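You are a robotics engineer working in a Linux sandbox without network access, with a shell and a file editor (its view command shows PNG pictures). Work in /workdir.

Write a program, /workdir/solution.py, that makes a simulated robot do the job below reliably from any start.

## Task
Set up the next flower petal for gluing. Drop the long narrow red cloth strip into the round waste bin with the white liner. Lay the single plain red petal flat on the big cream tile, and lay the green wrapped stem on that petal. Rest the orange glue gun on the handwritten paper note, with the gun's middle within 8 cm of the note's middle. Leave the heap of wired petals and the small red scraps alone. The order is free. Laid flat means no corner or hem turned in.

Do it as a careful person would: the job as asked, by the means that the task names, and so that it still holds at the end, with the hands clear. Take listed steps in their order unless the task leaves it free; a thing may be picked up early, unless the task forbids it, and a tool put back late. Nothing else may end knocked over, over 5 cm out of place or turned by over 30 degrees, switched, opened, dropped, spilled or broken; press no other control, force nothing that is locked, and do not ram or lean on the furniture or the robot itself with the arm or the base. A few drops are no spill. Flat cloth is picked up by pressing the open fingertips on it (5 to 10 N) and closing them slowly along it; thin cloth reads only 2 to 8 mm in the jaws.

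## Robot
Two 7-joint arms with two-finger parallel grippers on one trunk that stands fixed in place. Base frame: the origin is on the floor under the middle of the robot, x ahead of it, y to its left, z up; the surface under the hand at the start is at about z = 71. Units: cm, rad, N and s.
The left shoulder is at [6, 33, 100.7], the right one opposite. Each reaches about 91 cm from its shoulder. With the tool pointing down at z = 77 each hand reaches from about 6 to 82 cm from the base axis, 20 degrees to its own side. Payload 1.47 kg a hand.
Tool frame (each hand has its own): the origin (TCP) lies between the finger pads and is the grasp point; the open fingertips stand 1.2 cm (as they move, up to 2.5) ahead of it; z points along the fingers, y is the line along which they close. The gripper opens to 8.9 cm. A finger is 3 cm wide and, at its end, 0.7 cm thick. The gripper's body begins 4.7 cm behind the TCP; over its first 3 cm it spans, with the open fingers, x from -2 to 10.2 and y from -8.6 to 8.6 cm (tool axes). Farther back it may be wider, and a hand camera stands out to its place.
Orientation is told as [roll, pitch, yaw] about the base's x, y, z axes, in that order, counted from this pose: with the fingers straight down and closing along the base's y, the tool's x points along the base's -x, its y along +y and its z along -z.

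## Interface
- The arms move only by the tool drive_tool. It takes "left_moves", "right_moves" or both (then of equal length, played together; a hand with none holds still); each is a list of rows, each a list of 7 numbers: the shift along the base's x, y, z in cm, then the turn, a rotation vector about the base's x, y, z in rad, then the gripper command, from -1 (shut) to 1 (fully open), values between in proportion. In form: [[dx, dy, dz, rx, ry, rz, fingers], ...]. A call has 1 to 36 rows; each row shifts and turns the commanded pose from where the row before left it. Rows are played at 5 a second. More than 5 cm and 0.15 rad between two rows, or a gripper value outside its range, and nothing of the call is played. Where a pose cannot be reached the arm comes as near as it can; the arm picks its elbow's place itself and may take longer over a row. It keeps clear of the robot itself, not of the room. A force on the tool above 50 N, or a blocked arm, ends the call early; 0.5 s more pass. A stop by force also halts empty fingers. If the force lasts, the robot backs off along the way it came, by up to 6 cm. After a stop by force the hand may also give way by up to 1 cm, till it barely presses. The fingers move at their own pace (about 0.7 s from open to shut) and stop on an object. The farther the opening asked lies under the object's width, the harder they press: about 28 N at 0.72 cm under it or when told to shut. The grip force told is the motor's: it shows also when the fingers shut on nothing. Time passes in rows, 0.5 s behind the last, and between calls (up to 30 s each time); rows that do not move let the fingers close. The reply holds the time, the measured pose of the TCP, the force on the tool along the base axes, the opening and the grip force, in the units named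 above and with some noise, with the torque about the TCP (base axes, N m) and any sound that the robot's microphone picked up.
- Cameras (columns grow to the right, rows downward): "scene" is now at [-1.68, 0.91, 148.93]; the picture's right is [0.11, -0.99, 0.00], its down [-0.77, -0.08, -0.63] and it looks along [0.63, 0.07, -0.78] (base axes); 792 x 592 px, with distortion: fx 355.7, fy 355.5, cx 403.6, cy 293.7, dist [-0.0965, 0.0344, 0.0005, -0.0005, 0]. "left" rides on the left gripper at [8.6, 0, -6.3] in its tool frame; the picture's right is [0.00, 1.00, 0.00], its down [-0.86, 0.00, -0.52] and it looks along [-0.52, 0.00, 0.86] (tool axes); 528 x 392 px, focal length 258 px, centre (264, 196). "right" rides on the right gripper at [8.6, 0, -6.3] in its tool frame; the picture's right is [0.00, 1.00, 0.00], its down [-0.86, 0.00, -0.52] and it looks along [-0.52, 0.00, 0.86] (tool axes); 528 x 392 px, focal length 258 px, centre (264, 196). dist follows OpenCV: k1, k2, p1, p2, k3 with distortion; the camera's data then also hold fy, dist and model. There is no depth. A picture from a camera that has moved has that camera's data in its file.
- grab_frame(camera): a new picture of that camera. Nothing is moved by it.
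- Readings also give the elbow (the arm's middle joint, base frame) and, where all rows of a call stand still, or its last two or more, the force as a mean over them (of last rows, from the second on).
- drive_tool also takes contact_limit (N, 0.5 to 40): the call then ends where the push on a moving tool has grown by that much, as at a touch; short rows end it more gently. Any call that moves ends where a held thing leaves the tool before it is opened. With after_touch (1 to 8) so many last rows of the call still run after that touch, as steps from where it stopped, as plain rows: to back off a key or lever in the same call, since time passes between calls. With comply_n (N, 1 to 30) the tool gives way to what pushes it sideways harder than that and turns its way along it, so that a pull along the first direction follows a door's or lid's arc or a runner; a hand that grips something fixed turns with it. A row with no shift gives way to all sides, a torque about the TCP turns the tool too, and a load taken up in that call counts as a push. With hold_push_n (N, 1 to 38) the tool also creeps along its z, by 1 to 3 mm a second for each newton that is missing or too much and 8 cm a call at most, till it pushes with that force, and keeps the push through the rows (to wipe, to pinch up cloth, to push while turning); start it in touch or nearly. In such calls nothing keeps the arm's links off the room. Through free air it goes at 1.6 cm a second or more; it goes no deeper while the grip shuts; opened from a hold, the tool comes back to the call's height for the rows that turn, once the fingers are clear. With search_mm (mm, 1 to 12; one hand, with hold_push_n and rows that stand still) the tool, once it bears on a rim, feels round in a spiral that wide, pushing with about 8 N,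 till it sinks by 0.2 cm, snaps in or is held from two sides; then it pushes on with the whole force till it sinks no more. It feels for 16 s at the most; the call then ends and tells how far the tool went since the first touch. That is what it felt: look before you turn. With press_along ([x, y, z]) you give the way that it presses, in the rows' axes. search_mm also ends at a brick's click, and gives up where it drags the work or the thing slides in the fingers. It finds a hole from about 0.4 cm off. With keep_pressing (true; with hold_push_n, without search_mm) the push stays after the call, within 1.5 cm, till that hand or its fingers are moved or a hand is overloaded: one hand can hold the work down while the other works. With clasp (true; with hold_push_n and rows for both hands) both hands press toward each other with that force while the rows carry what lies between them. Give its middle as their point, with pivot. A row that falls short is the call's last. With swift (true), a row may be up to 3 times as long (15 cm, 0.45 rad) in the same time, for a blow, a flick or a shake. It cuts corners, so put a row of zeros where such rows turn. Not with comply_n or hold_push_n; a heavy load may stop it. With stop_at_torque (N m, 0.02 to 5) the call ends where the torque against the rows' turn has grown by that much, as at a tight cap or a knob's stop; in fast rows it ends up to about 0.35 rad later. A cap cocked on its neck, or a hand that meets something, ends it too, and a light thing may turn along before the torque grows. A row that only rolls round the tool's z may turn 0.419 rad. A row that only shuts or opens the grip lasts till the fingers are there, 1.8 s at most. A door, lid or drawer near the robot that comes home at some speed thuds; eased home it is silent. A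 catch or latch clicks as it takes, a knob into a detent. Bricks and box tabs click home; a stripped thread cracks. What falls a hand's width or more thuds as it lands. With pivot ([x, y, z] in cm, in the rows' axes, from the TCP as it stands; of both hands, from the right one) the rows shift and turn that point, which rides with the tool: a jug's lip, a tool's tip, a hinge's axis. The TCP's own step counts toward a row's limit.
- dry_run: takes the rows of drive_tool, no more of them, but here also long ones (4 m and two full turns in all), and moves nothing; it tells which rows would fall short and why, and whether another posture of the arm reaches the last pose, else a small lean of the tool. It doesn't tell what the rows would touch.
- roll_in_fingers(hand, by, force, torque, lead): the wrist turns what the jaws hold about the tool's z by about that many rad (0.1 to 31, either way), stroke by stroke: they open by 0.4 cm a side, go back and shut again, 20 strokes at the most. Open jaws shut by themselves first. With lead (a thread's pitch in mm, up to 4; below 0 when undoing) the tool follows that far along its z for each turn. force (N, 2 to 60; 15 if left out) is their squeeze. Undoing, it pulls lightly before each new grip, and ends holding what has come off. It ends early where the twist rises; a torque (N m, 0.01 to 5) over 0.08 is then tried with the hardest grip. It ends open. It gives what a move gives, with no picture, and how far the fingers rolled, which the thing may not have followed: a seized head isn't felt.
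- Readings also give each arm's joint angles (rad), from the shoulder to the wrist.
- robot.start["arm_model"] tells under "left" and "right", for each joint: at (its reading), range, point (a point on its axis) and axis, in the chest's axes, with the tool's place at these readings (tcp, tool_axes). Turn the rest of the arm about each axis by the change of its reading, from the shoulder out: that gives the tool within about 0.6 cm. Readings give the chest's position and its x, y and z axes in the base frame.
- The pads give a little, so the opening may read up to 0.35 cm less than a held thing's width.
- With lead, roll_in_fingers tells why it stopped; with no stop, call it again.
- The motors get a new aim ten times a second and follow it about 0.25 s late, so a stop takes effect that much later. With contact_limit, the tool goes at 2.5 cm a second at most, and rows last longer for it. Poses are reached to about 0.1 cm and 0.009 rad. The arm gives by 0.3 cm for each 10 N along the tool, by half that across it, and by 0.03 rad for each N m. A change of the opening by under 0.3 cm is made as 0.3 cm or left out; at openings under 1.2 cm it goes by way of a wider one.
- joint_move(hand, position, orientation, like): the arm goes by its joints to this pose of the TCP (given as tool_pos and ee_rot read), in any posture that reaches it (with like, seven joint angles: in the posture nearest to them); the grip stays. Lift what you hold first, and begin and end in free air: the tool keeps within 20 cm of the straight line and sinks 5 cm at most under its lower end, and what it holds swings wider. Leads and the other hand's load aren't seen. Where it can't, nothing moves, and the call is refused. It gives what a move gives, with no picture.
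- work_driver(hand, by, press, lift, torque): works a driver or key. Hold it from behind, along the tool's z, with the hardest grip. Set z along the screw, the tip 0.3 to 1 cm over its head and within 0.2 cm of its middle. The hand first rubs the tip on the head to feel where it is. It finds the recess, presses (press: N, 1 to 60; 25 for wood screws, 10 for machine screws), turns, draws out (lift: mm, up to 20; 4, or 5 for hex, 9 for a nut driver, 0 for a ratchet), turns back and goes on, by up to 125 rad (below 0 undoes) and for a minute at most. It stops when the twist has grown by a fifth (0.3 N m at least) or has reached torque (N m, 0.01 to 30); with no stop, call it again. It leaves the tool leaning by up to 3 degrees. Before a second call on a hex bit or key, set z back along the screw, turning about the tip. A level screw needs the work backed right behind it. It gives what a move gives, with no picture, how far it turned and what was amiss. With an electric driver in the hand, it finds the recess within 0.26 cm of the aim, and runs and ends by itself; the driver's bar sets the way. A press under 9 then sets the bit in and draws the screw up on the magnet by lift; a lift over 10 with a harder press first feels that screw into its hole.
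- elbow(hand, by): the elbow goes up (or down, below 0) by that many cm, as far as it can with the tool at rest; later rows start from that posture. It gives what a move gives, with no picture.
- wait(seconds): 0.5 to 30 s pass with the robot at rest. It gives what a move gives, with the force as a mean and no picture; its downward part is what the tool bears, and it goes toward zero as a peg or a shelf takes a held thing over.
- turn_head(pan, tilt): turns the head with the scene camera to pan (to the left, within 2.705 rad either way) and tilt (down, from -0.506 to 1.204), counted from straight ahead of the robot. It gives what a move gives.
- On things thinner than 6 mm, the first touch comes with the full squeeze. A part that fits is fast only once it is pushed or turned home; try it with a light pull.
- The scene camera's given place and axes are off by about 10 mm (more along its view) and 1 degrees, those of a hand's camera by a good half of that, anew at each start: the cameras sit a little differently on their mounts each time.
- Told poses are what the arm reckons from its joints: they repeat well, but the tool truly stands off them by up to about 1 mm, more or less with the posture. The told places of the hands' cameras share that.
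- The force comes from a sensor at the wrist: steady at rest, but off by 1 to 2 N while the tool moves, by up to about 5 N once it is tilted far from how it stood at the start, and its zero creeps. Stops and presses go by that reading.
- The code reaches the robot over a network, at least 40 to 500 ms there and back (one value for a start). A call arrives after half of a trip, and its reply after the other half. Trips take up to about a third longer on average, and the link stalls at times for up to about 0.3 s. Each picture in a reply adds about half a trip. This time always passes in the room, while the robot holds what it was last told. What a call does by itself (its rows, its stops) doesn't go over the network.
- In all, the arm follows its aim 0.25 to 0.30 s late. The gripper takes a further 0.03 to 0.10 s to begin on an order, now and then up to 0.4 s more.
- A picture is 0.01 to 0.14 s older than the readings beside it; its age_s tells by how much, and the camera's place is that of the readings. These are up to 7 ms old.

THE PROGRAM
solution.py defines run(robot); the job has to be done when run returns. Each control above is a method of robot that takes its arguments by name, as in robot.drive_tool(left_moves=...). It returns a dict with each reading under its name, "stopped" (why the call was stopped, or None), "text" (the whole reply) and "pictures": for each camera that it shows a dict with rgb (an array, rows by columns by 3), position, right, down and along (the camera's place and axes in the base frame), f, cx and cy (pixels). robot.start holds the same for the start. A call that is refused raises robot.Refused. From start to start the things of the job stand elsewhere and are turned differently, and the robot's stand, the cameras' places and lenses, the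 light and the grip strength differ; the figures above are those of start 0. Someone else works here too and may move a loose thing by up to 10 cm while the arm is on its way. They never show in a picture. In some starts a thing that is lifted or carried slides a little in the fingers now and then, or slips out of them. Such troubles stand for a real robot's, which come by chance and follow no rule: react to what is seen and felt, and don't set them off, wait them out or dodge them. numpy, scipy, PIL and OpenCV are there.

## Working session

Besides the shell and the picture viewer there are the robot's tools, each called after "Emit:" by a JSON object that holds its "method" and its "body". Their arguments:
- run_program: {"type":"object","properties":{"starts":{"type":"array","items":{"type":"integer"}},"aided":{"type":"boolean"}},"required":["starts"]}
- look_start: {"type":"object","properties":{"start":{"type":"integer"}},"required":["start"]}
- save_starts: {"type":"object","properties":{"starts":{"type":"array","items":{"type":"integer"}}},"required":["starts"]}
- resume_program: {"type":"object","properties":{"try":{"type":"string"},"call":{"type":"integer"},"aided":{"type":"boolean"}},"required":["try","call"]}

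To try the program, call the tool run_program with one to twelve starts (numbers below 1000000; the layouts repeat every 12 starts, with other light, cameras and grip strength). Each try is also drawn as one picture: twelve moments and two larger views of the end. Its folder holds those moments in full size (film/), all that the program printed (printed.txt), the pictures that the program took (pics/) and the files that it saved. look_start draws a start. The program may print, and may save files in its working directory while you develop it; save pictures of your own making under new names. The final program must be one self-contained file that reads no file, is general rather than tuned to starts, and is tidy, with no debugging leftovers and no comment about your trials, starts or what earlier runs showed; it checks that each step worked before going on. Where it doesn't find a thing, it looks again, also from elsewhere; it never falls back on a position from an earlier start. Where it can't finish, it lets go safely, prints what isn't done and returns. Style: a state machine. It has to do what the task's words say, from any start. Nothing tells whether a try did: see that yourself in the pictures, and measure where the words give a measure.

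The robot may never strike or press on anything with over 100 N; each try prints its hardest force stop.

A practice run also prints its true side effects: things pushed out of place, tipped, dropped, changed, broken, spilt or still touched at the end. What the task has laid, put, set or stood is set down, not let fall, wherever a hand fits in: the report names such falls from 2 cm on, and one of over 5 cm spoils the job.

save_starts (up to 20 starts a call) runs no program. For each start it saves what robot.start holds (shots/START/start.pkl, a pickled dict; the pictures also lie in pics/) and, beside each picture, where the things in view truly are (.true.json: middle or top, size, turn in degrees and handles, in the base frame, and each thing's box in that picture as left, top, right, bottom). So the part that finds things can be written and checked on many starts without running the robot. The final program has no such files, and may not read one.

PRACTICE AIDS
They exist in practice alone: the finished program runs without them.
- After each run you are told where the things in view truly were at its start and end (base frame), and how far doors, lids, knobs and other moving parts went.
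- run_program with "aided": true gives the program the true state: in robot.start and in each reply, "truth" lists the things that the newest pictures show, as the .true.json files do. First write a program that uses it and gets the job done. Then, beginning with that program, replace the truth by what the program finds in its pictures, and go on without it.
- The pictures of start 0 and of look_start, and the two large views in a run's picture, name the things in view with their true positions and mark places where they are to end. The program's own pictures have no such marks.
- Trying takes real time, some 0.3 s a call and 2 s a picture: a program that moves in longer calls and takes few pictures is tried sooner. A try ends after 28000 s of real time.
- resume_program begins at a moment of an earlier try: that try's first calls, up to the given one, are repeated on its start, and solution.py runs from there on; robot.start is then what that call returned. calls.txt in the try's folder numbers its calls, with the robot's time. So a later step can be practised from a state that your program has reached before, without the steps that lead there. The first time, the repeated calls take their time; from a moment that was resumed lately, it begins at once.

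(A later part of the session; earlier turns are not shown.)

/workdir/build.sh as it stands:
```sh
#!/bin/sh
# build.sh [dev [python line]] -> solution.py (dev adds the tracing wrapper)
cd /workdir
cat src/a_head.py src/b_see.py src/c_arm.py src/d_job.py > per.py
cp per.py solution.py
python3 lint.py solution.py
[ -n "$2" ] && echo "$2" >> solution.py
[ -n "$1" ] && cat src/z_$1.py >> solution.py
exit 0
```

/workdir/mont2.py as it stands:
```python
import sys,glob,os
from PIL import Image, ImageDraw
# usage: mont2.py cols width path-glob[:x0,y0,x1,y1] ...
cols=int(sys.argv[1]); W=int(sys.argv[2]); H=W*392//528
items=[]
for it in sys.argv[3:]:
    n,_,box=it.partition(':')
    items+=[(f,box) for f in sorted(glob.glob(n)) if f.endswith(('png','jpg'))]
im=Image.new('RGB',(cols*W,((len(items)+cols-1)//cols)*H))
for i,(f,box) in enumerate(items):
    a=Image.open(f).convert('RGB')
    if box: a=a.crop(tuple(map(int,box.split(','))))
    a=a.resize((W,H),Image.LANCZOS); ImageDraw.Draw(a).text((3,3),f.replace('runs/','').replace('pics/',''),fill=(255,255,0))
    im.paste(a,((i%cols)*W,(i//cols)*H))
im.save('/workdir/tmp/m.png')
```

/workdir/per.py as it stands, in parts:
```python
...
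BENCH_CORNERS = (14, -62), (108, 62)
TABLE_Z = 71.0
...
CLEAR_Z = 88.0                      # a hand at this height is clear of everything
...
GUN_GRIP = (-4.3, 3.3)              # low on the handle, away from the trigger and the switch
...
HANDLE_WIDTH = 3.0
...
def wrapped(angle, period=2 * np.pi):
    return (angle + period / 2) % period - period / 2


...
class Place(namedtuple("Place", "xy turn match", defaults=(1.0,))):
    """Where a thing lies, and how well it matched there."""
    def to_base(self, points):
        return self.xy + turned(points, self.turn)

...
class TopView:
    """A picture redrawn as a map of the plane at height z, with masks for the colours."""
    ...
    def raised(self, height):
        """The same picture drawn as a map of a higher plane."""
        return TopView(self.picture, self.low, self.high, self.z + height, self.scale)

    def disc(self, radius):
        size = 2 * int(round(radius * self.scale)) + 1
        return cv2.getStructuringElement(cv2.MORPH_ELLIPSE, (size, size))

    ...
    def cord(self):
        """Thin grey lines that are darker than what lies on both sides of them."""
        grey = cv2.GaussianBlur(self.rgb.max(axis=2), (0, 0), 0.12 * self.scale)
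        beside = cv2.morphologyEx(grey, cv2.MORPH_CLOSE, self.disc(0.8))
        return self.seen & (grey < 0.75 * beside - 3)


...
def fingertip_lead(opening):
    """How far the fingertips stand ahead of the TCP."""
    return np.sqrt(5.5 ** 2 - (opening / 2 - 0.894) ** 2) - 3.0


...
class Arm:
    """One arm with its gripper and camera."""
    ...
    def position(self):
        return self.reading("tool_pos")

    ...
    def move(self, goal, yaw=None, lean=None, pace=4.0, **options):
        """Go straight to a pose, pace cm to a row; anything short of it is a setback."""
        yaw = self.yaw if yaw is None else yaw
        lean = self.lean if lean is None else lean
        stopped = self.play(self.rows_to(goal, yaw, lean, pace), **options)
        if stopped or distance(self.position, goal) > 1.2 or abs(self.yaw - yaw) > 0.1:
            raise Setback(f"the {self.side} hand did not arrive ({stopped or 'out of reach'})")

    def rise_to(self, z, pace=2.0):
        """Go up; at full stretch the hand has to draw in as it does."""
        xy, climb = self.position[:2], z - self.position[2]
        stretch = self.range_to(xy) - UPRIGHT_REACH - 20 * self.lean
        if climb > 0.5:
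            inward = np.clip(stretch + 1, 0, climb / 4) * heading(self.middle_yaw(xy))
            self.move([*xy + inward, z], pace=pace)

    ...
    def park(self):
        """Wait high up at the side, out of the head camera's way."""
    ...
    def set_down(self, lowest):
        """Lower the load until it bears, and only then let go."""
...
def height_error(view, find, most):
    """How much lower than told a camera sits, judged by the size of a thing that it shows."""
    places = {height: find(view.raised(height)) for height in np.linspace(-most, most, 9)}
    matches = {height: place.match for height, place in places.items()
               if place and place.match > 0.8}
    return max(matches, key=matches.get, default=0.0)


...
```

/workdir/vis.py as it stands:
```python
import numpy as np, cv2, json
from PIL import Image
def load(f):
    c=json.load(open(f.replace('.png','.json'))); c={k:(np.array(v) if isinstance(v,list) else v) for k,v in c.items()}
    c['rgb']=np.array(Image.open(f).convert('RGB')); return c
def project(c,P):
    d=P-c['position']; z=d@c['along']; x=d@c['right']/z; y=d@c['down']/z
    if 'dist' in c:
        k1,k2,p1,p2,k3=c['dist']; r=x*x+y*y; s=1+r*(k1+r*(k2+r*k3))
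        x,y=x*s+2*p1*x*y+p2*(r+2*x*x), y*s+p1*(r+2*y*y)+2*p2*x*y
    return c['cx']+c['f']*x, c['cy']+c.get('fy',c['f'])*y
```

View /workdir/tmp/m.png

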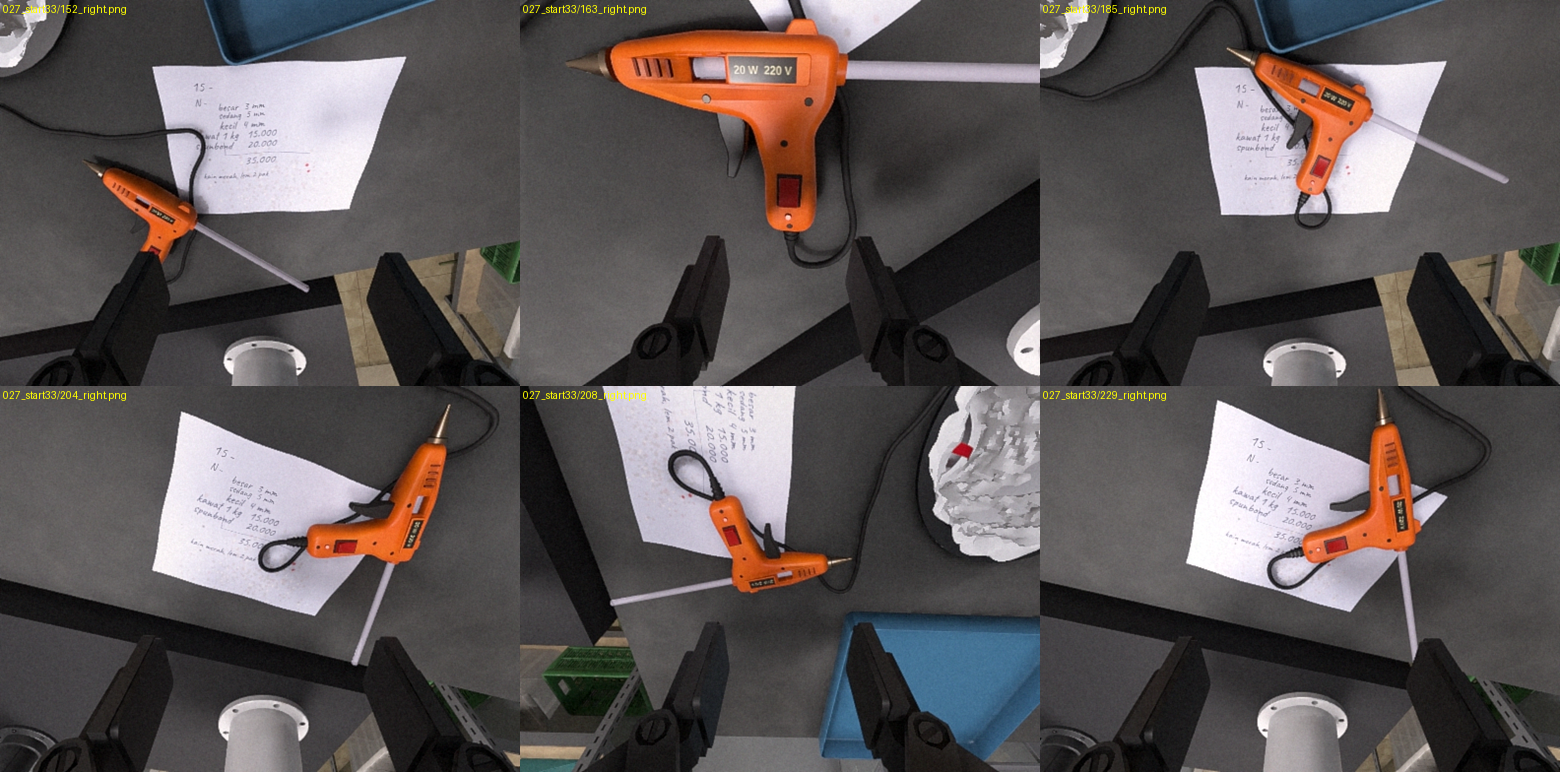

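```bash
cd /workdir && python3 mont2.py 3 520 runs/027_start33/pics/117_scene.png:200,90,620,400 runs/027_start33/pics/150_scene.png:200,90,620,400 runs/027_start33/pics/181_scene.png:200,90,620,400 runs/027_start33/pics/232_scene.png:200,90,620,400 runs/027_start33/pics/124_right.png runs/027_start35/pics/$(ls runs/027_start35/pics | grep scene.png | tail -1):200,90,620,400; sed -n '/^ *13[0-9]/p;/^ *14[0-9]/p' runs/027_start33/calls.txt | cut -c1-160 | head -20
```

```text
130 301.6 s grab_frame
131 303.5 s drive_tool
132 304.7 s drive_tool
133 304.8 s grab_frame
134 306.1 s drive_tool
135 308.9 s drive_tool
136 310.7 s drive_tool
137 312.3 s drive_tool
138 320.0 s drive_tool
139 324.6 s drive_tool
140 325.7 s drive_tool
141 327.5 s drive_tool
142 328.8 s drive_tool
143 330.6 s drive_tool
144 333.2 s wait
145 334.4 s drive_tool
146 334.4 s grab_frame
147 337.4 s joint_move
148 338.4 s turn_head
149 338.5 s grab_frame
```

View /workdir/tmp/m.png

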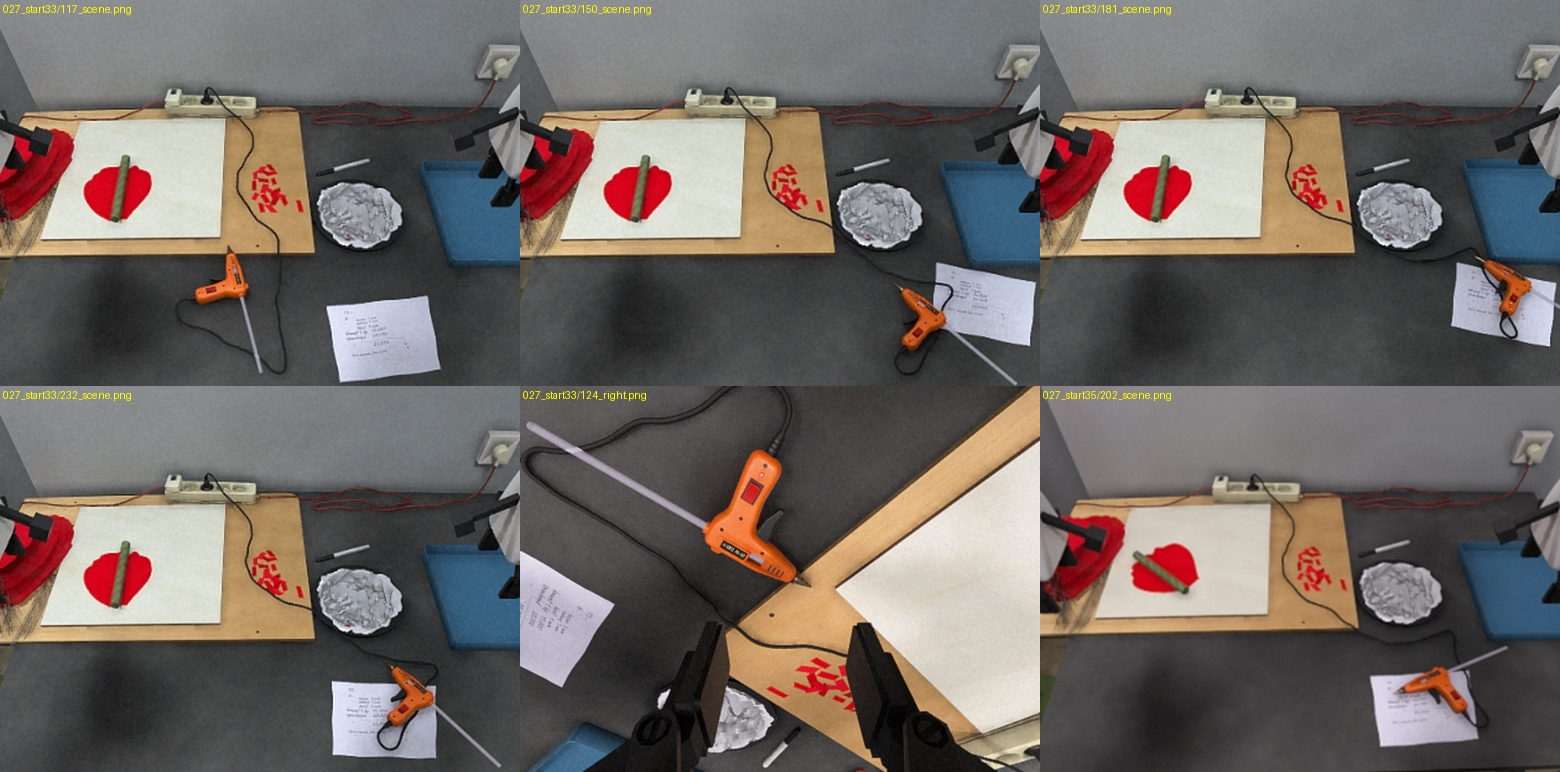

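```bash
cd /workdir && sed -n '110,118p' runs/027_start33/calls.txt; cat >> src/z_dev.py <<'E'
if globals().get("_UNWIND"):
    _pg = plan_gun
    _n = [0]
    def plan_gun(arm, gun, note, home, room):
        _n[0] += 1
        return _pg(arm, gun._replace(turn=gun.turn + np.radians(_UNWIND) * (_n[0] == 1)), note, home, room)
E
./build.sh dev '_DONE=("strip","petal","stem"); _UNWIND=75'; cat lg.sh
```

```text
110 258.7 s drive_tool
111 264.0 s drive_tool
112 265.6 s drive_tool
113 267.6 s drive_tool
114 268.8 s drive_tool
115 270.6 s drive_tool
116 273.1 s wait
117 276.9 s drive_tool
118 277.0 s grab_frame
unused local contour in __init__
unused globals []
unused methods []
long lines []
#!/bin/sh
# lg.sh run-glob [grep-pattern] : compact log
for d in /workdir/runs/$1; do echo "== $d"; grep "${2:-STOP\|plan_\|aim_twice\|fault\|changed_share 0.[1-9]\|changed_share 0.0[4-9]\|truth h\|truth wr\|pinch}" $d/log.txt | sed 's/ None//g; s/wrapped flower //; s/hot glue //; s/handwritten //; s/   truth/ T/; s/, /,/g; s/^\[ *\([0-9]*\) *[0-9.]*\]/\1/' | cut -c1-150; done
```

Emit:
{"method": "run_program", "body": {"starts": [9], "aided": true}}

```text
start 9: the program ran to its end; ended at 329 s after 143 calls; force stops 0; side effects: offcut on the floor; picture: runs/028_start9/film.png
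truly, at the start (base frame, cm): cloth strip middle [69.1, 18.2, 72.9], its own corners [[77.2, 21.2, 72.9], [60.6, 16.8, 72.8], [61.0, 15.4, 72.7], [77.6, 19.7, 72.8]], 100% lying open; waste bin middle [61.2, -24.2, 61.8], turned -90.0 degrees; plain petal middle [30.9, 35.0, 71.2], its own corners [[24.2, 39.7, 71.0], [21.7, 32.0, 71.0], [35.8, 28.3, 71.0], [38.0, 39.8, 71.0]], 100% lying open; work tile top [73.8, 27.0, 72.7], turned -90.0 degrees; wrapped flower stem middle [23.4, 13.8, 72.0], turned 76.0 degrees; hot glue gun middle [44.7, 8.1, 72.4], turned 13.0 degrees; handwritten note middle [31.0, -25.0, 71.0], its own corners [[22.5, -15.5, 71.0], [24.4, -34.5, 71.0], [39.7, -35.6, 71.0], [37.7, -14.5, 71.0]], 100% lying open; stem wire middle [60.3, 48.2, 72.1], turned -4.0 degrees; stem wire middle [61.1, 47.9, 72.1], turned -4.0 degrees; stem wire middle [60.3, 48.8, 72.1], turned -5.0 degrees; stem wire middle [60.0, 49.1, 72.1], turned -5.0 degrees; stem wire middle [61.1, 48.5, 72.1], turned -4.0 degrees; stem wire middle [60.6, 49.4, 72.1], turned -6.0 degrees; stem wire middle [60.6, 49.7, 72.1], turned -6.0 degrees; stem wire middle [60.0, 50.0, 72.1], turned -6.0 degrees; stem wire middle [59.0, 50.6, 72.1], turned -7.0 degrees
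truly, at the end (base frame, cm): cloth strip middle [69.1, 18.2, 72.9], its own corners [[77.2, 21.2, 72.9], [60.6, 16.8, 72.8], [61.0, 15.4, 72.7], [77.6, 19.7, 72.8]], 100% lying open; waste bin middle [61.2, -24.2, 61.8], turned -90.0 degrees; plain petal middle [68.7, 33.8, 73.0], its own corners [[62.1, 38.5, 72.7], [59.5, 30.9, 72.8], [73.6, 27.1, 73.6], [75.8, 38.5, 73.0]], 100% lying open; work tile top [73.8, 27.0, 72.7], turned -90.0 degrees; wrapped flower stem middle [68.6, 33.1, 73.8], turned 178.0 degrees; hot glue gun middle [30.7, -28.3, 72.3], turned 120.0 degrees; handwritten note middle [30.5, -25.0, 71.0], its own corners [[23.2, -14.5, 71.0], [22.9, -33.7, 71.0], [37.9, -36.5, 71.0], [38.4, -15.4, 71.0]], 100% lying open; glue stick in the gun middle [41.5, -38.2, 72.4], slid to 0.0 (shut 0.0, open 9.0); glue gun switch middle [31.9, -32.6, 73.7], turned to 12.0 degrees (shut -12.0, open 12.0); glue gun trigger middle [32.4, -28.8, 72.4], turned to -0.0 degrees (shut 0.0, open 22.0); stem wire middle [60.3, 48.2, 72.1], turned -4.0 degrees; stem wire middle [60.0, 49.1, 72.1], turned -5.0 degrees; stem wire middle [60.3, 48.8, 72.1], turned -5.0 degrees; stem wire middle [59.0, 50.6, 72.1], turned -7.0 degrees; stem wire middle [58.9, 50.9, 72.1], turned -7.0 degrees; stem wire middle [61.1, 47.9, 72.1], turned -4.0 degrees
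truly, parts that move: glue gun switch turns from -12 (shut) to 12 (open) degrees: 12 at the start, 12 to 12 on the way, 12 at the end; glue gun trigger turns from 0 (shut) to 22 (open) degrees: -0 at the start, -0 to -0 on the way, -0 at the end; glue stick in the gun slides from 0 (shut) to 90 (open) mm: -0 at the start, -0 to -0 on the way, 0 at the end
Setback in check_gun: the note is not where it was
Setback in check_gun: the note has been dragged out of place
Done: drop the strip into the bin
Done: lay the petal flat on the tile
Done: lay the stem on the petal
Done: rest the glue gun on the note
```

```bash
cd /workdir && ./lg.sh '028*' 'plan_gun\|plan_ret\|truth h' | tail -30; python3 mont2.py 4 390 $(ls runs/028_start9/pics/*_scene.png | tail -4 | sed 's/$/:330,90,620,400/')
```

```text
== /workdir/runs/028_start9
75 plan_gun stray[0.0,0.0] 0 [31.8,-23.9] off[1.4,1.4] swing20 tip[43.2,-44.6]
82  T gun [44.7,8.1,72.4] -> [44.7,8.1,75.7] 14.0 1
83  T gun [44.7,8.1,75.7] -> [36.6,-14.9,75.0] 80.0 9
83  T note [31.0,-25.0,71.0] -> [39.9,-36.8,71.0] -38 1.0 71.0
84  T gun [36.6,-14.9,75.0] -> [32.0,-23.7,75.0] 105.0 9
85  T gun [32.0,-23.7,75.0] -> [32.1,-23.7,72.5] 106.0 4
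104 plan_gun stray[10.2,-10.7] -46 [38.6,-36.0] off[-2.0,0.0] swing-15 tip[43.7,-59.2]
111  T gun [32.1,-23.6,72.3] -> [32.0,-23.6,75.6] 106.0 0
112  T gun [32.0,-23.6,75.6] -> [38.8,-36.1,75.6] 91.0 0
112  T note [40.6,-35.8,71.0] -> [42.4,-34.7,71.0] -69 1.0 71.0
113  T gun [38.8,-36.1,75.6] -> [38.8,-36.0,72.9] 91.0 0
127 plan_return stray[11.7,-9.7] -69 [30.4,-25.3] off[-11.7,9.7] swing-2 tip[34.3,-48.7]
132  T gun [38.7,-35.9,72.1] -> [36.5,-33.6,72.3] 103.0 0
132  T note [42.4,-34.7,71.0] -> [36.9,-30.1,71.3] -40 1.0 72.6
133  T gun [36.5,-33.6,72.3] -> [31.1,-28.5,72.3] 119.0 0
133  T note [36.9,-30.1,71.3] -> [31.0,-25.2,71.4] -9 1.0 72.9
```

View /workdir/tmp/m.png

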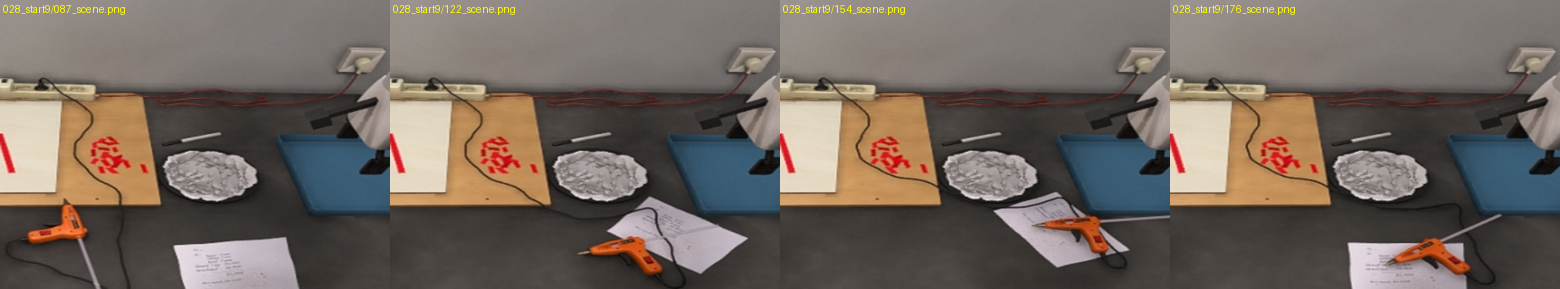

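```bash
cd /workdir && ls runs/028_start9; cat runs/028_start9/printed.txt | head; python3 mont2.py 5 310 runs/028_start9/pics/005_scene.png:375,175,465,255 $(ls runs/028_start9/pics/*_scene.png | tail -4 | sed 's/$/:375,175,465,255/')
```

```text
calls.txt
film
film.png
log.txt
pics
printed.txt
solution.py
Setback in check_gun: the note is not where it was
Setback in check_gun: the note has been dragged out of place
Done: drop the strip into the bin
Done: lay the petal flat on the tile
Done: lay the stem on the petal
Done: rest the glue gun on the note
```

View /workdir/tmp/m.png

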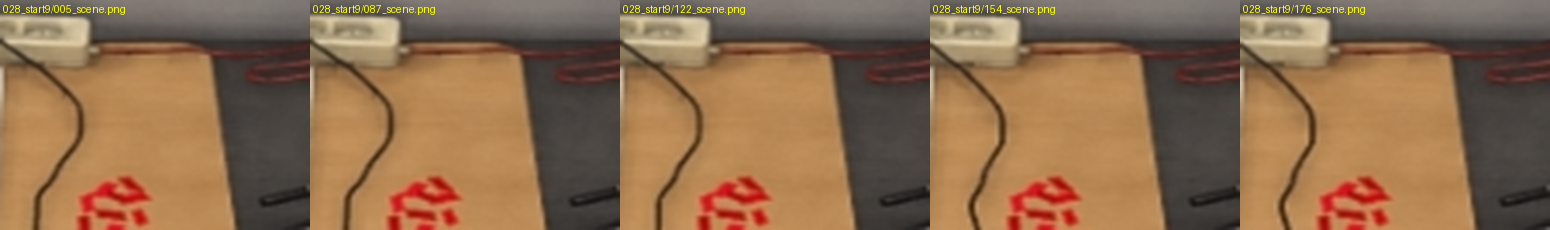

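```bash
cd /workdir && python3 mont2.py 5 310 runs/028_start9/pics/005_scene.png:385,225,465,305 $(ls runs/028_start9/pics/*_scene.png | tail -4 | sed 's/$/:385,225,465,305/') runs/027_start33/pics/117_scene.png:385,205,465,285 runs/027_start33/pics/150_scene.png:385,205,465,285 runs/027_start33/pics/181_scene.png:385,205,465,285 runs/027_start33/pics/232_scene.png:385,205,465,285
```

```text
(no output)
```

View /workdir/tmp/m.png

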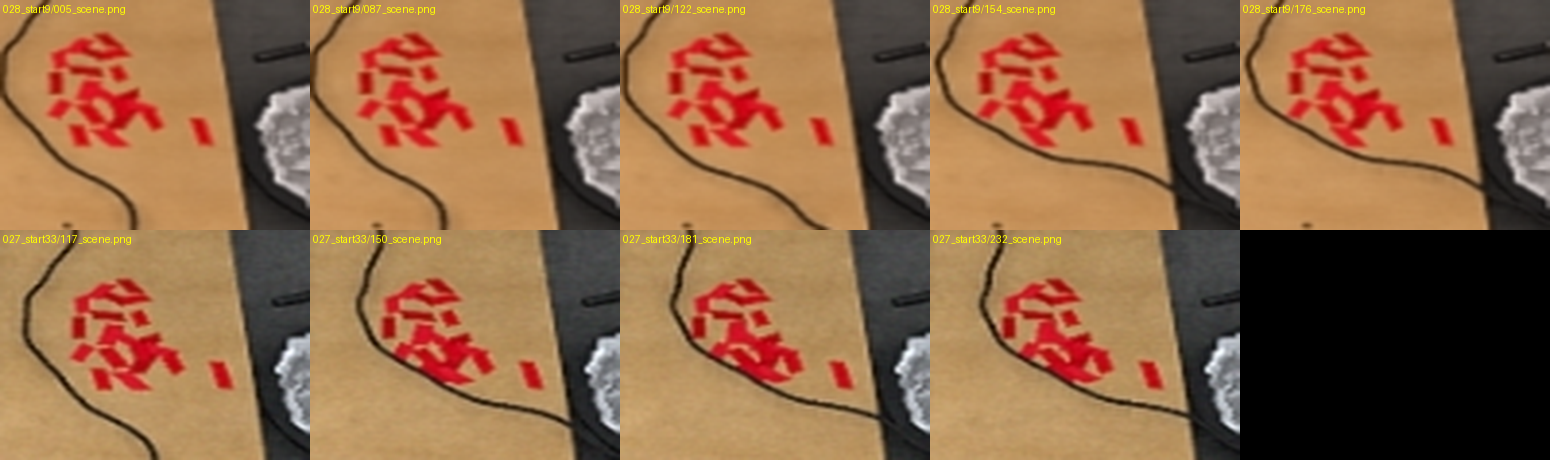

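```bash
cd /workdir
grep -n "grasp None right\|check_load.* right" runs/028_start9/log.txt | head -3 | cut -c1-140
cat > xp_body.py <<'E'

def run(robot):
    arm = Arm(robot, "right"); arm.opening = 0.0
    arm.yaw = -np.pi + wrapped(arm.yaw + np.pi)
    z0 = arm.position[2]; y0 = arm.yaw
    def tr():
        t = {x["name"]: x for x in arm.reply.get("truth") or []}
        n = t.get("handwritten note")
        return np.round(n["centre"][:2], 1).tolist() if n else None
    def go(xy, turn, h, lean=0.0):
        g = Place(np.array(xy, float), np.radians(turn)).to_base(GUN_GRIP)
        arm.move([*g, z0 + h], y0 + np.radians(turn - TURN0), lean, pace=1.5, contact_limit=12)
        print(xy, turn, h, "note", tr())
    for step in STEPS_:
        go(*step)
    arm.set_down(TABLE_Z + fingertip_lead(HANDLE_WIDTH) - 0.1)
    arm.rise_to(CLEAR_Z); arm.park()
    robot.grab_frame(camera="scene")
E
cat > xp.sh <<'E'
#!/bin/sh
cd /workdir; ./build.sh >/dev/null; (cat per.py; echo "$1"; cat xp_body.py) > solution.py
E
chmod +x xp.sh; ./xp.sh 'TURN0=13; STEPS_=[((44.7,8.1),13,9),((40.4,-2.5),45,9),((36,-13),76,9),((32,-23.7),106,9),((32,-23.7),106,2)]'
```

```text
51:[ 81 187.9] grasp None right p[39.7, 10.3, 74.0] yaw-4.47 lean-0.00 gap3.05 gf27.6 F[-0.2, -0.1, 0.3]
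52:[ 81 187.9] check_load None right p[39.7, 10.3, 74.0] yaw-4.47 lean-0.00 gap3.05 gf27.6 F[-0.2, -0.1, 0.3]
54:[ 82 189.5] check_load None right p[39.7, 10.2, 77.3] yaw-4.47 lean0.00 gap3.05 gf28.0 F[-0.4, 0.0, -1.6]
```

Emit:
{"method": "resume_program", "body": {"try": "runs/028_start9", "call": 81, "aided": true}}

```text
start 9: the program ran to its end; ended at 226 s after 11 calls; force stops 0; side effects: none; picture: runs/029_start9/film.png
truly, at the start (base frame, cm): cloth strip middle [69.1, 18.2, 72.9], its own corners [[77.2, 21.2, 72.9], [60.6, 16.8, 72.8], [61.0, 15.4, 72.7], [77.6, 19.7, 72.8]], 100% lying open; waste bin middle [61.2, -24.2, 61.8], turned -90.0 degrees; plain petal middle [30.9, 35.0, 71.2], its own corners [[24.2, 39.7, 71.0], [21.7, 32.0, 71.0], [35.8, 28.3, 71.0], [38.0, 39.8, 71.0]], 100% lying open; work tile top [73.8, 27.0, 72.7], turned -90.0 degrees; wrapped flower stem middle [23.4, 13.8, 72.0], turned 76.0 degrees; hot glue gun middle [44.7, 8.1, 72.4], turned 13.0 degrees; handwritten note middle [31.0, -25.0, 71.0], its own corners [[22.5, -15.5, 71.0], [24.4, -34.5, 71.0], [39.7, -35.6, 71.0], [37.7, -14.5, 71.0]], 100% lying open; stem wire middle [60.3, 48.2, 72.1], turned -4.0 degrees; stem wire middle [61.1, 47.9, 72.1], turned -4.0 degrees; stem wire middle [60.3, 48.8, 72.1], turned -5.0 degrees; stem wire middle [60.0, 49.1, 72.1], turned -5.0 degrees; stem wire middle [61.1, 48.5, 72.1], turned -4.0 degrees; stem wire middle [60.6, 49.4, 72.1], turned -6.0 degrees; stem wire middle [60.6, 49.7, 72.1], turned -6.0 degrees; stem wire middle [60.0, 50.0, 72.1], turned -6.0 degrees; stem wire middle [59.0, 50.6, 72.1], turned -7.0 degrees
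truly, at the end (base frame, cm): cloth strip middle [69.1, 18.2, 72.9], its own corners [[77.2, 21.2, 72.9], [60.6, 16.8, 72.8], [61.0, 15.4, 72.7], [77.6, 19.7, 72.8]], 100% lying open; waste bin middle [61.2, -24.2, 61.8], turned -90.0 degrees; plain petal middle [68.7, 33.8, 73.0], its own corners [[62.1, 38.5, 72.7], [59.5, 30.9, 72.8], [73.6, 27.1, 73.6], [75.8, 38.5, 73.0]], 100% lying open; work tile top [73.8, 27.0, 72.7], turned -90.0 degrees; wrapped flower stem middle [68.6, 33.1, 73.8], turned 178.0 degrees; hot glue gun middle [32.2, -23.6, 72.3], turned 103.0 degrees; handwritten note middle [37.6, -39.7, 71.0], its own corners [[38.8, -26.9, 71.0], [26.2, -41.3, 71.0], [35.8, -53.2, 71.0], [49.8, -37.4, 71.0]], 100% lying open; glue stick in the gun middle [39.7, -36.2, 72.4], slid to 0.0 (shut 0.0, open 9.0); glue gun switch middle [32.1, -28.0, 73.7], turned to 12.0 degrees (shut -12.0, open 12.0); glue gun trigger middle [33.7, -24.5, 72.3], turned to -0.0 degrees (shut 0.0, open 22.0); stem wire middle [60.3, 48.2, 72.1], turned -4.0 degrees; stem wire middle [60.0, 49.1, 72.1], turned -5.0 degrees; stem wire middle [60.3, 48.8, 72.1], turned -5.0 degrees; stem wire middle [59.0, 50.6, 72.1], turned -7.0 degrees; stem wire middle [58.9, 50.9, 72.1], turned -7.0 degrees; stem wire middle [61.1, 47.9, 72.1], turned -4.0 degrees
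truly, parts that move: glue gun switch turns from -12 (shut) to 12 (open) degrees: 12 at the start, 12 to 12 on the way, 12 at the end; glue gun trigger turns from 0 (shut) to 22 (open) degrees: -0 at the start, -0 to -0 on the way, -0 at the end; glue stick in the gun slides from 0 (shut) to 90 (open) mm: -0 at the start, -0 to -0 on the way, 0 at the end
(44.7, 8.1) 13 9 note [31.0, -25.0]
(40.4, -2.5) 45 9 note [33.4, -31.5]
(36, -13) 76 9 note [37.3, -39.6]
(32, -23.7) 106 9 note [37.6, -39.7]
(32, -23.7) 106 2 note [37.6, -39.7]
```

```bash
cd /workdir && ./xp.sh 'TURN0=13; STEPS_=[((44.7,8.1),13,22),((40.4,-2.5),30,22),((36,-13),60,22),((32,-23.7),106,22),((32,-23.7),106,12),((32,-23.7),106,2)]'; sed -i 's/print(xy, turn, h, "note", tr())/print(xy, turn, h, "note", tr()); robot.grab_frame(camera="scene")/' solution.py xp_body.py
```

```text
(no output)
```

Emit:
{"method": "resume_program", "body": {"try": "runs/028_start9", "call": 81, "aided": true}}

```text
start 9: the program ran to its end; ended at 238 s after 18 calls; force stops 0; side effects: none; picture: runs/030_start9/film.png
truly, at the start (base frame, cm): cloth strip middle [69.1, 18.2, 72.9], its own corners [[77.2, 21.2, 72.9], [60.6, 16.8, 72.8], [61.0, 15.4, 72.7], [77.6, 19.7, 72.8]], 100% lying open; waste bin middle [61.2, -24.2, 61.8], turned -90.0 degrees; plain petal middle [30.9, 35.0, 71.2], its own corners [[24.2, 39.7, 71.0], [21.7, 32.0, 71.0], [35.8, 28.3, 71.0], [38.0, 39.8, 71.0]], 100% lying open; work tile top [73.8, 27.0, 72.7], turned -90.0 degrees; wrapped flower stem middle [23.4, 13.8, 72.0], turned 76.0 degrees; hot glue gun middle [44.7, 8.1, 72.4], turned 13.0 degrees; handwritten note middle [31.0, -25.0, 71.0], its own corners [[22.5, -15.5, 71.0], [24.4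, -34.5, 71.0], [39.7, -35.6, 71.0], [37.7, -14.5, 71.0]], 100% lying open; stem wire middle [60.3, 48.2, 72.1], turned -4.0 degrees; stem wire middle [61.1, 47.9, 72.1], turned -4.0 degrees; stem wire middle [60.3, 48.8, 72.1], turned -5.0 degrees; stem wire middle [60.0, 49.1, 72.1], turned -5.0 degrees; stem wire middle [61.1, 48.5, 72.1], turned -4.0 degrees; stem wire middle [60.6, 49.4, 72.1], turned -6.0 degrees; stem wire middle [60.6, 49.7, 72.1], turned -6.0 degrees; stem wire middle [60.0, 50.0, 72.1], turned -6.0 degrees; stem wire middle [59.0, 50.6, 72.1], turned -7.0 degrees
truly, at the end (base frame, cm): cloth strip middle [69.1, 18.2, 72.9], its own corners [[77.2, 21.2, 72.9], [60.6, 16.8, 72.8], [61.0, 15.4, 72.7], [77.6, 19.7, 72.8]], 100% lying open; waste bin middle [61.2, -24.2, 61.8], turned -90.0 degrees; plain petal middle [68.7, 33.8, 73.0], its own corners [[62.1, 38.5, 72.7], [59.5, 30.9, 72.8], [73.6, 27.1, 73.6], [75.8, 38.5, 73.0]], 100% lying open; work tile top [73.8, 27.0, 72.7], turned -90.0 degrees; wrapped flower stem middle [68.6, 33.1, 73.8], turned 178.0 degrees; hot glue gun middle [32.0, -23.6, 72.3], turned 106.0 degrees; handwritten note middle [31.0, -25.0, 71.0], its own corners [[22.4, -15.5, 71.0], [24.5, -34.5, 71.0], [39.7, -35.6, 71.0], [37.7, -14.5, 71.0]], 100% lying open; glue stick in the gun middle [40.0, -35.9, 72.4], slid to 0.0 (shut 0.0, open 9.0); glue gun switch middle [32.0, -28.1, 73.7], turned to 12.0 degrees (shut -12.0, open 12.0); glue gun trigger middle [33.5, -24.5, 72.4], turned to -0.0 degrees (shut 0.0, open 22.0); stem wire middle [60.3, 48.2, 72.1], turned -4.0 degrees; stem wire middle [60.0, 49.1, 72.1], turned -5.0 degrees; stem wire middle [60.3, 48.8, 72.1], turned -5.0 degrees; stem wire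 middle [59.0, 50.6, 72.1], turned -7.0 degrees; stem wire middle [58.9, 50.9, 72.1], turned -7.0 degrees; stem wire middle [61.1, 47.9, 72.1], turned -4.0 degrees
truly, parts that move: glue gun switch turns from -12 (shut) to 12 (open) degrees: 12 at the start, 12 to 12 on the way, 12 at the end; glue gun trigger turns from 0 (shut) to 22 (open) degrees: -0 at the start, -0 to -0 on the way, -0 at the end; glue stick in the gun slides from 0 (shut) to 90 (open) mm: -0 at the start, -0 to -0 on the way, 0 at the end
(44.7, 8.1) 13 22 note [31.0, -25.0]
(40.4, -2.5) 30 22 note [31.0, -25.0]
(36, -13) 60 22 note [31.0, -25.0]
(32, -23.7) 106 22 note [31.0, -25.0]
(32, -23.7) 106 12 note [31.0, -25.0]
(32, -23.7) 106 2 note [31.0, -25.0]
```

```bash
cd /workdir && python3 mont2.py 4 390 $(ls runs/030_start9/pics/*_scene.png | tail -7 | sed 's/$/:290,170,610,450/')
```

```text
(no output)
```

View /workdir/tmp/m.png

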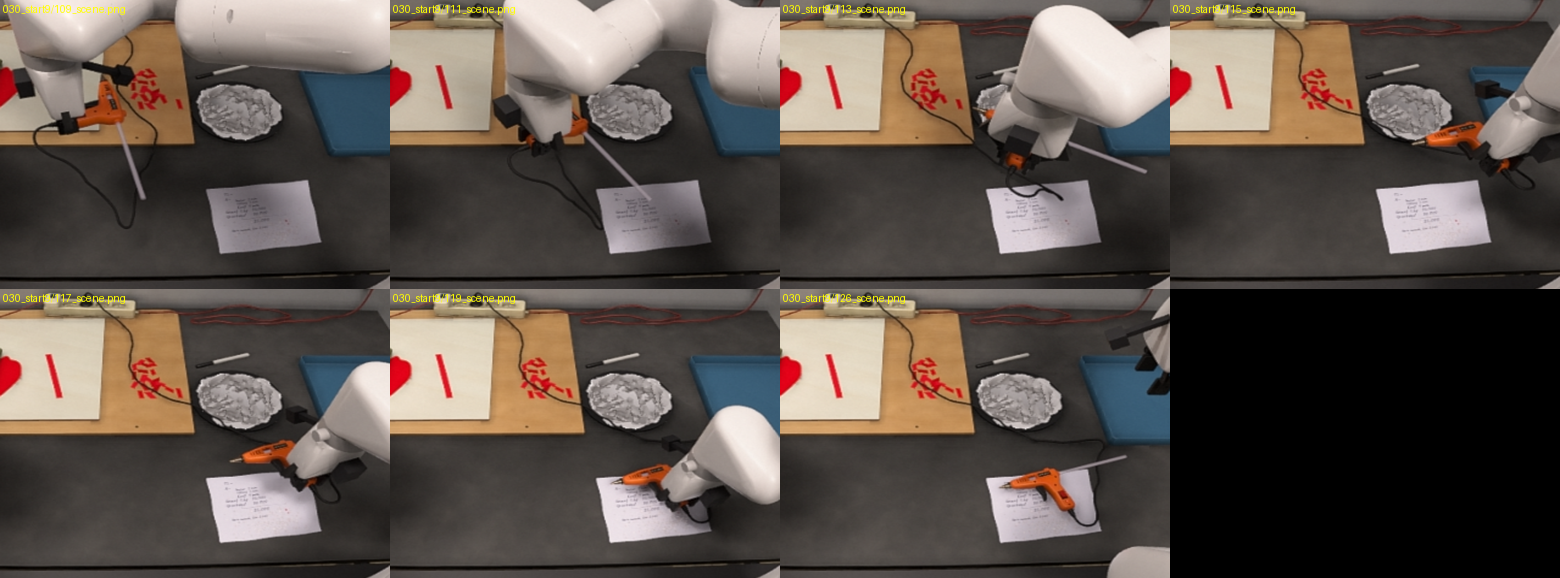

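```bash
cd /workdir; python3 mont2.py 5 310 runs/028_start9/pics/005_scene.png:385,225,465,305 $(ls runs/030_start9/pics/*_scene.png | tail -5 | sed '4d; s/$/:385,225,465,305/')
```

```text
(no output)
```

View /workdir/tmp/m.png

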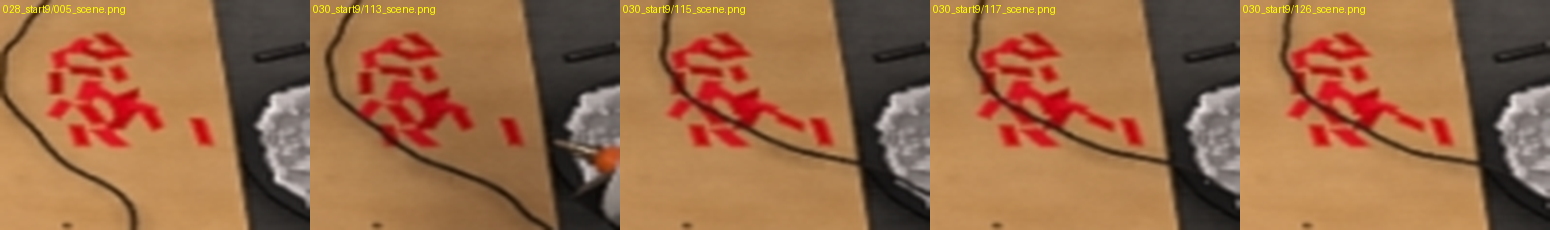

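```bash
cd /workdir && ./xp.sh 'TURN0=13; STEPS_=[((44.7,8.1),13,20),((37,1),80,20),((33,-9),108,17),((31.5,-16),108,11),((31,-22),108,6),((31,-23),108,2)]'
```

```text
(no output)
```

Emit:
{"method": "resume_program", "body": {"try": "runs/028_start9", "call": 81, "aided": true}}

```text
start 9: the program ran to its end; ended at 231 s after 18 calls; force stops 0; side effects: none; picture: runs/031_start9/film.png
truly, at the start (base frame, cm): cloth strip middle [69.1, 18.2, 72.9], its own corners [[77.2, 21.2, 72.9], [60.6, 16.8, 72.8], [61.0, 15.4, 72.7], [77.6, 19.7, 72.8]], 100% lying open; waste bin middle [61.2, -24.2, 61.8], turned -90.0 degrees; plain petal middle [30.9, 35.0, 71.2], its own corners [[24.2, 39.7, 71.0], [21.7, 32.0, 71.0], [35.8, 28.3, 71.0], [38.0, 39.8, 71.0]], 100% lying open; work tile top [73.8, 27.0, 72.7], turned -90.0 degrees; wrapped flower stem middle [23.4, 13.8, 72.0], turned 76.0 degrees; hot glue gun middle [44.7, 8.1, 72.4], turned 13.0 degrees; handwritten note middle [31.0, -25.0, 71.0], its own corners [[22.5, -15.5, 71.0], [24.4, -34.5, 71.0], [39.7, -35.6, 71.0], [37.7, -14.5, 71.0]], 100% lying open; stem wire middle [60.3, 48.2, 72.1], turned -4.0 degrees; stem wire middle [61.1, 47.9, 72.1], turned -4.0 degrees; stem wire middle [60.3, 48.8, 72.1], turned -5.0 degrees; stem wire middle [60.0, 49.1, 72.1], turned -5.0 degrees; stem wire middle [61.1, 48.5, 72.1], turned -4.0 degrees; stem wire middle [60.6, 49.4, 72.1], turned -6.0 degrees; stem wire middle [60.6, 49.7, 72.1], turned -6.0 degrees; stem wire middle [60.0, 50.0, 72.1], turned -6.0 degrees; stem wire middle [59.0, 50.6, 72.1], turned -7.0 degrees
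truly, at the end (base frame, cm): cloth strip middle [69.1, 18.2, 72.9], its own corners [[77.2, 21.2, 72.9], [60.6, 16.8, 72.8], [61.0, 15.4, 72.7], [77.6, 19.7, 72.8]], 100% lying open; waste bin middle [61.2, -24.2, 61.8], turned -90.0 degrees; plain petal middle [68.7, 33.8, 73.0], its own corners [[62.1, 38.5, 72.7], [59.5, 30.9, 72.8], [73.6, 27.1, 73.6], [75.8, 38.5, 73.0]], 100% lying open; work tile top [73.8, 27.0, 72.7], turned -90.0 degrees; wrapped flower stem middle [68.6, 33.1, 73.8], turned 178.0 degrees; hot glue gun middle [31.1, -22.9, 72.3], turned 107.0 degrees; handwritten note middle [31.0, -25.0, 71.0], its own corners [[22.5, -15.5, 71.0], [24.5, -34.5, 71.0], [39.8, -35.5, 71.0], [37.7, -14.5, 71.0]], 100% lying open; glue stick in the gun middle [39.4, -35.0, 72.4], slid to 0.0 (shut 0.0, open 9.0); glue gun switch middle [31.2, -27.3, 73.7], turned to 12.0 degrees (shut -12.0, open 12.0); glue gun trigger middle [32.7, -23.8, 72.4], turned to -0.0 degrees (shut 0.0, open 22.0); stem wire middle [60.3, 48.2, 72.1], turned -4.0 degrees; stem wire middle [60.0, 49.1, 72.1], turned -5.0 degrees; stem wire middle [60.3, 48.8, 72.1], turned -5.0 degrees; stem wire middle [59.0, 50.6, 72.1], turned -7.0 degrees; stem wire middle [58.9, 50.9, 72.1], turned -7.0 degrees; stem wire middle [61.1, 47.9, 72.1], turned -4.0 degrees
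truly, parts that move: glue gun switch turns from -12 (shut) to 12 (open) degrees: 12 at the start, 12 to 12 on the way, 12 at the end; glue gun trigger turns from 0 (shut) to 22 (open) degrees: -0 at the start, -0 to -0 on the way, -0 at the end; glue stick in the gun slides from 0 (shut) to 90 (open) mm: -0 at the start, -0 to -0 on the way, 0 at the end
(44.7, 8.1) 13 20 note [31.0, -25.0]
(37, 1) 80 20 note [31.0, -25.0]
(33, -9) 108 17 note [31.0, -25.0]
(31.5, -16) 108 11 note [31.0, -25.0]
(31, -22) 108 6 note [31.0, -25.0]
(31, -23) 108 2 note [31.0, -25.0]
```

```bash
cd /workdir && python3 mont2.py 4 390 $(ls runs/031_start9/pics/*_scene.png | tail -7 | sed 's/$/:290,170,610,450/') $(ls runs/031_start9/pics/*_scene.png | tail -1):385,225,465,295
```

```text
(no output)
```

View /workdir/tmp/m.png

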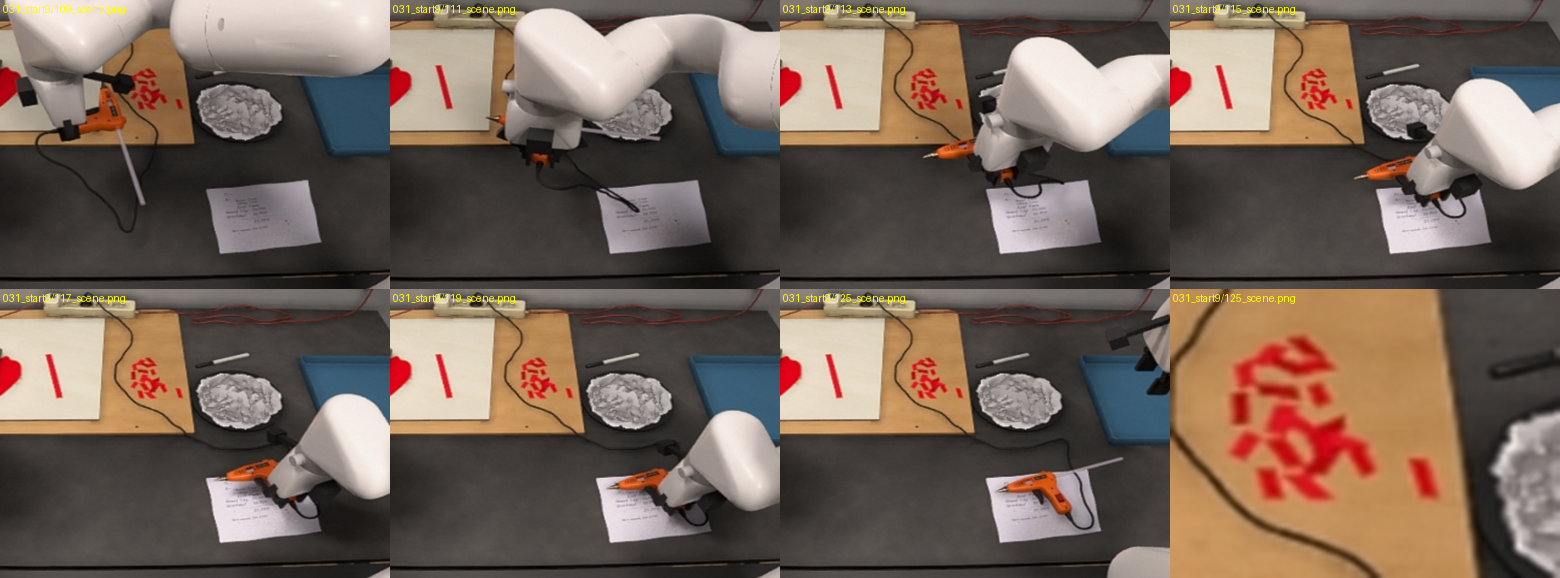

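```bash
cd /workdir
cat > t22.py <<'E'
import sys,glob,time
from per import *
from vis import load
from PIL import Image
from scipy import sparse
from scipy.sparse import csgraph
def darkness(view):
    grey = cv2.GaussianBlur(view.rgb.max(axis=2), (0, 0), 0.12 * view.scale)
    beside = cv2.morphologyEx(grey, cv2.MORPH_CLOSE, view.disc(0.8))
    return 1 - (grey + 3) / (beside + 3)
ims=[]
runs=sorted(glob.glob('runs/023_*')+glob.glob('runs/027_*'),key=lambda r:int(r.split('start')[1])%12)
for run in runs:
    fs=sorted(glob.glob(run+'/pics/*_scene.png'))[1:]
    v=TopView(load(fs[3]),*BENCH_CORNERS,72,4); v=v.raised(0.7*height_error(v,find_tile,7.0))
    a=np.clip(darkness(v)*600,0,255).astype('u1'); a=np.dstack([a]*3); a[v.orange]=(255,160,0); a[v.cord()]=(255,0,255)
    a=np.ascontiguousarray(a.transpose(1,0,2)[::-1,::-1][130:,120:380]); cv2.putText(a,run[-2:]+' L%d'%(int(run[-2:])%12),(2,14),0,.5,(255,255,0)); ims.append(a)
Image.fromarray(np.vstack([np.hstack(ims[:6]),np.hstack(ims[6:])])).save('tmp/m.png')
E
python3 t22.py
```

```text
(no output)
```

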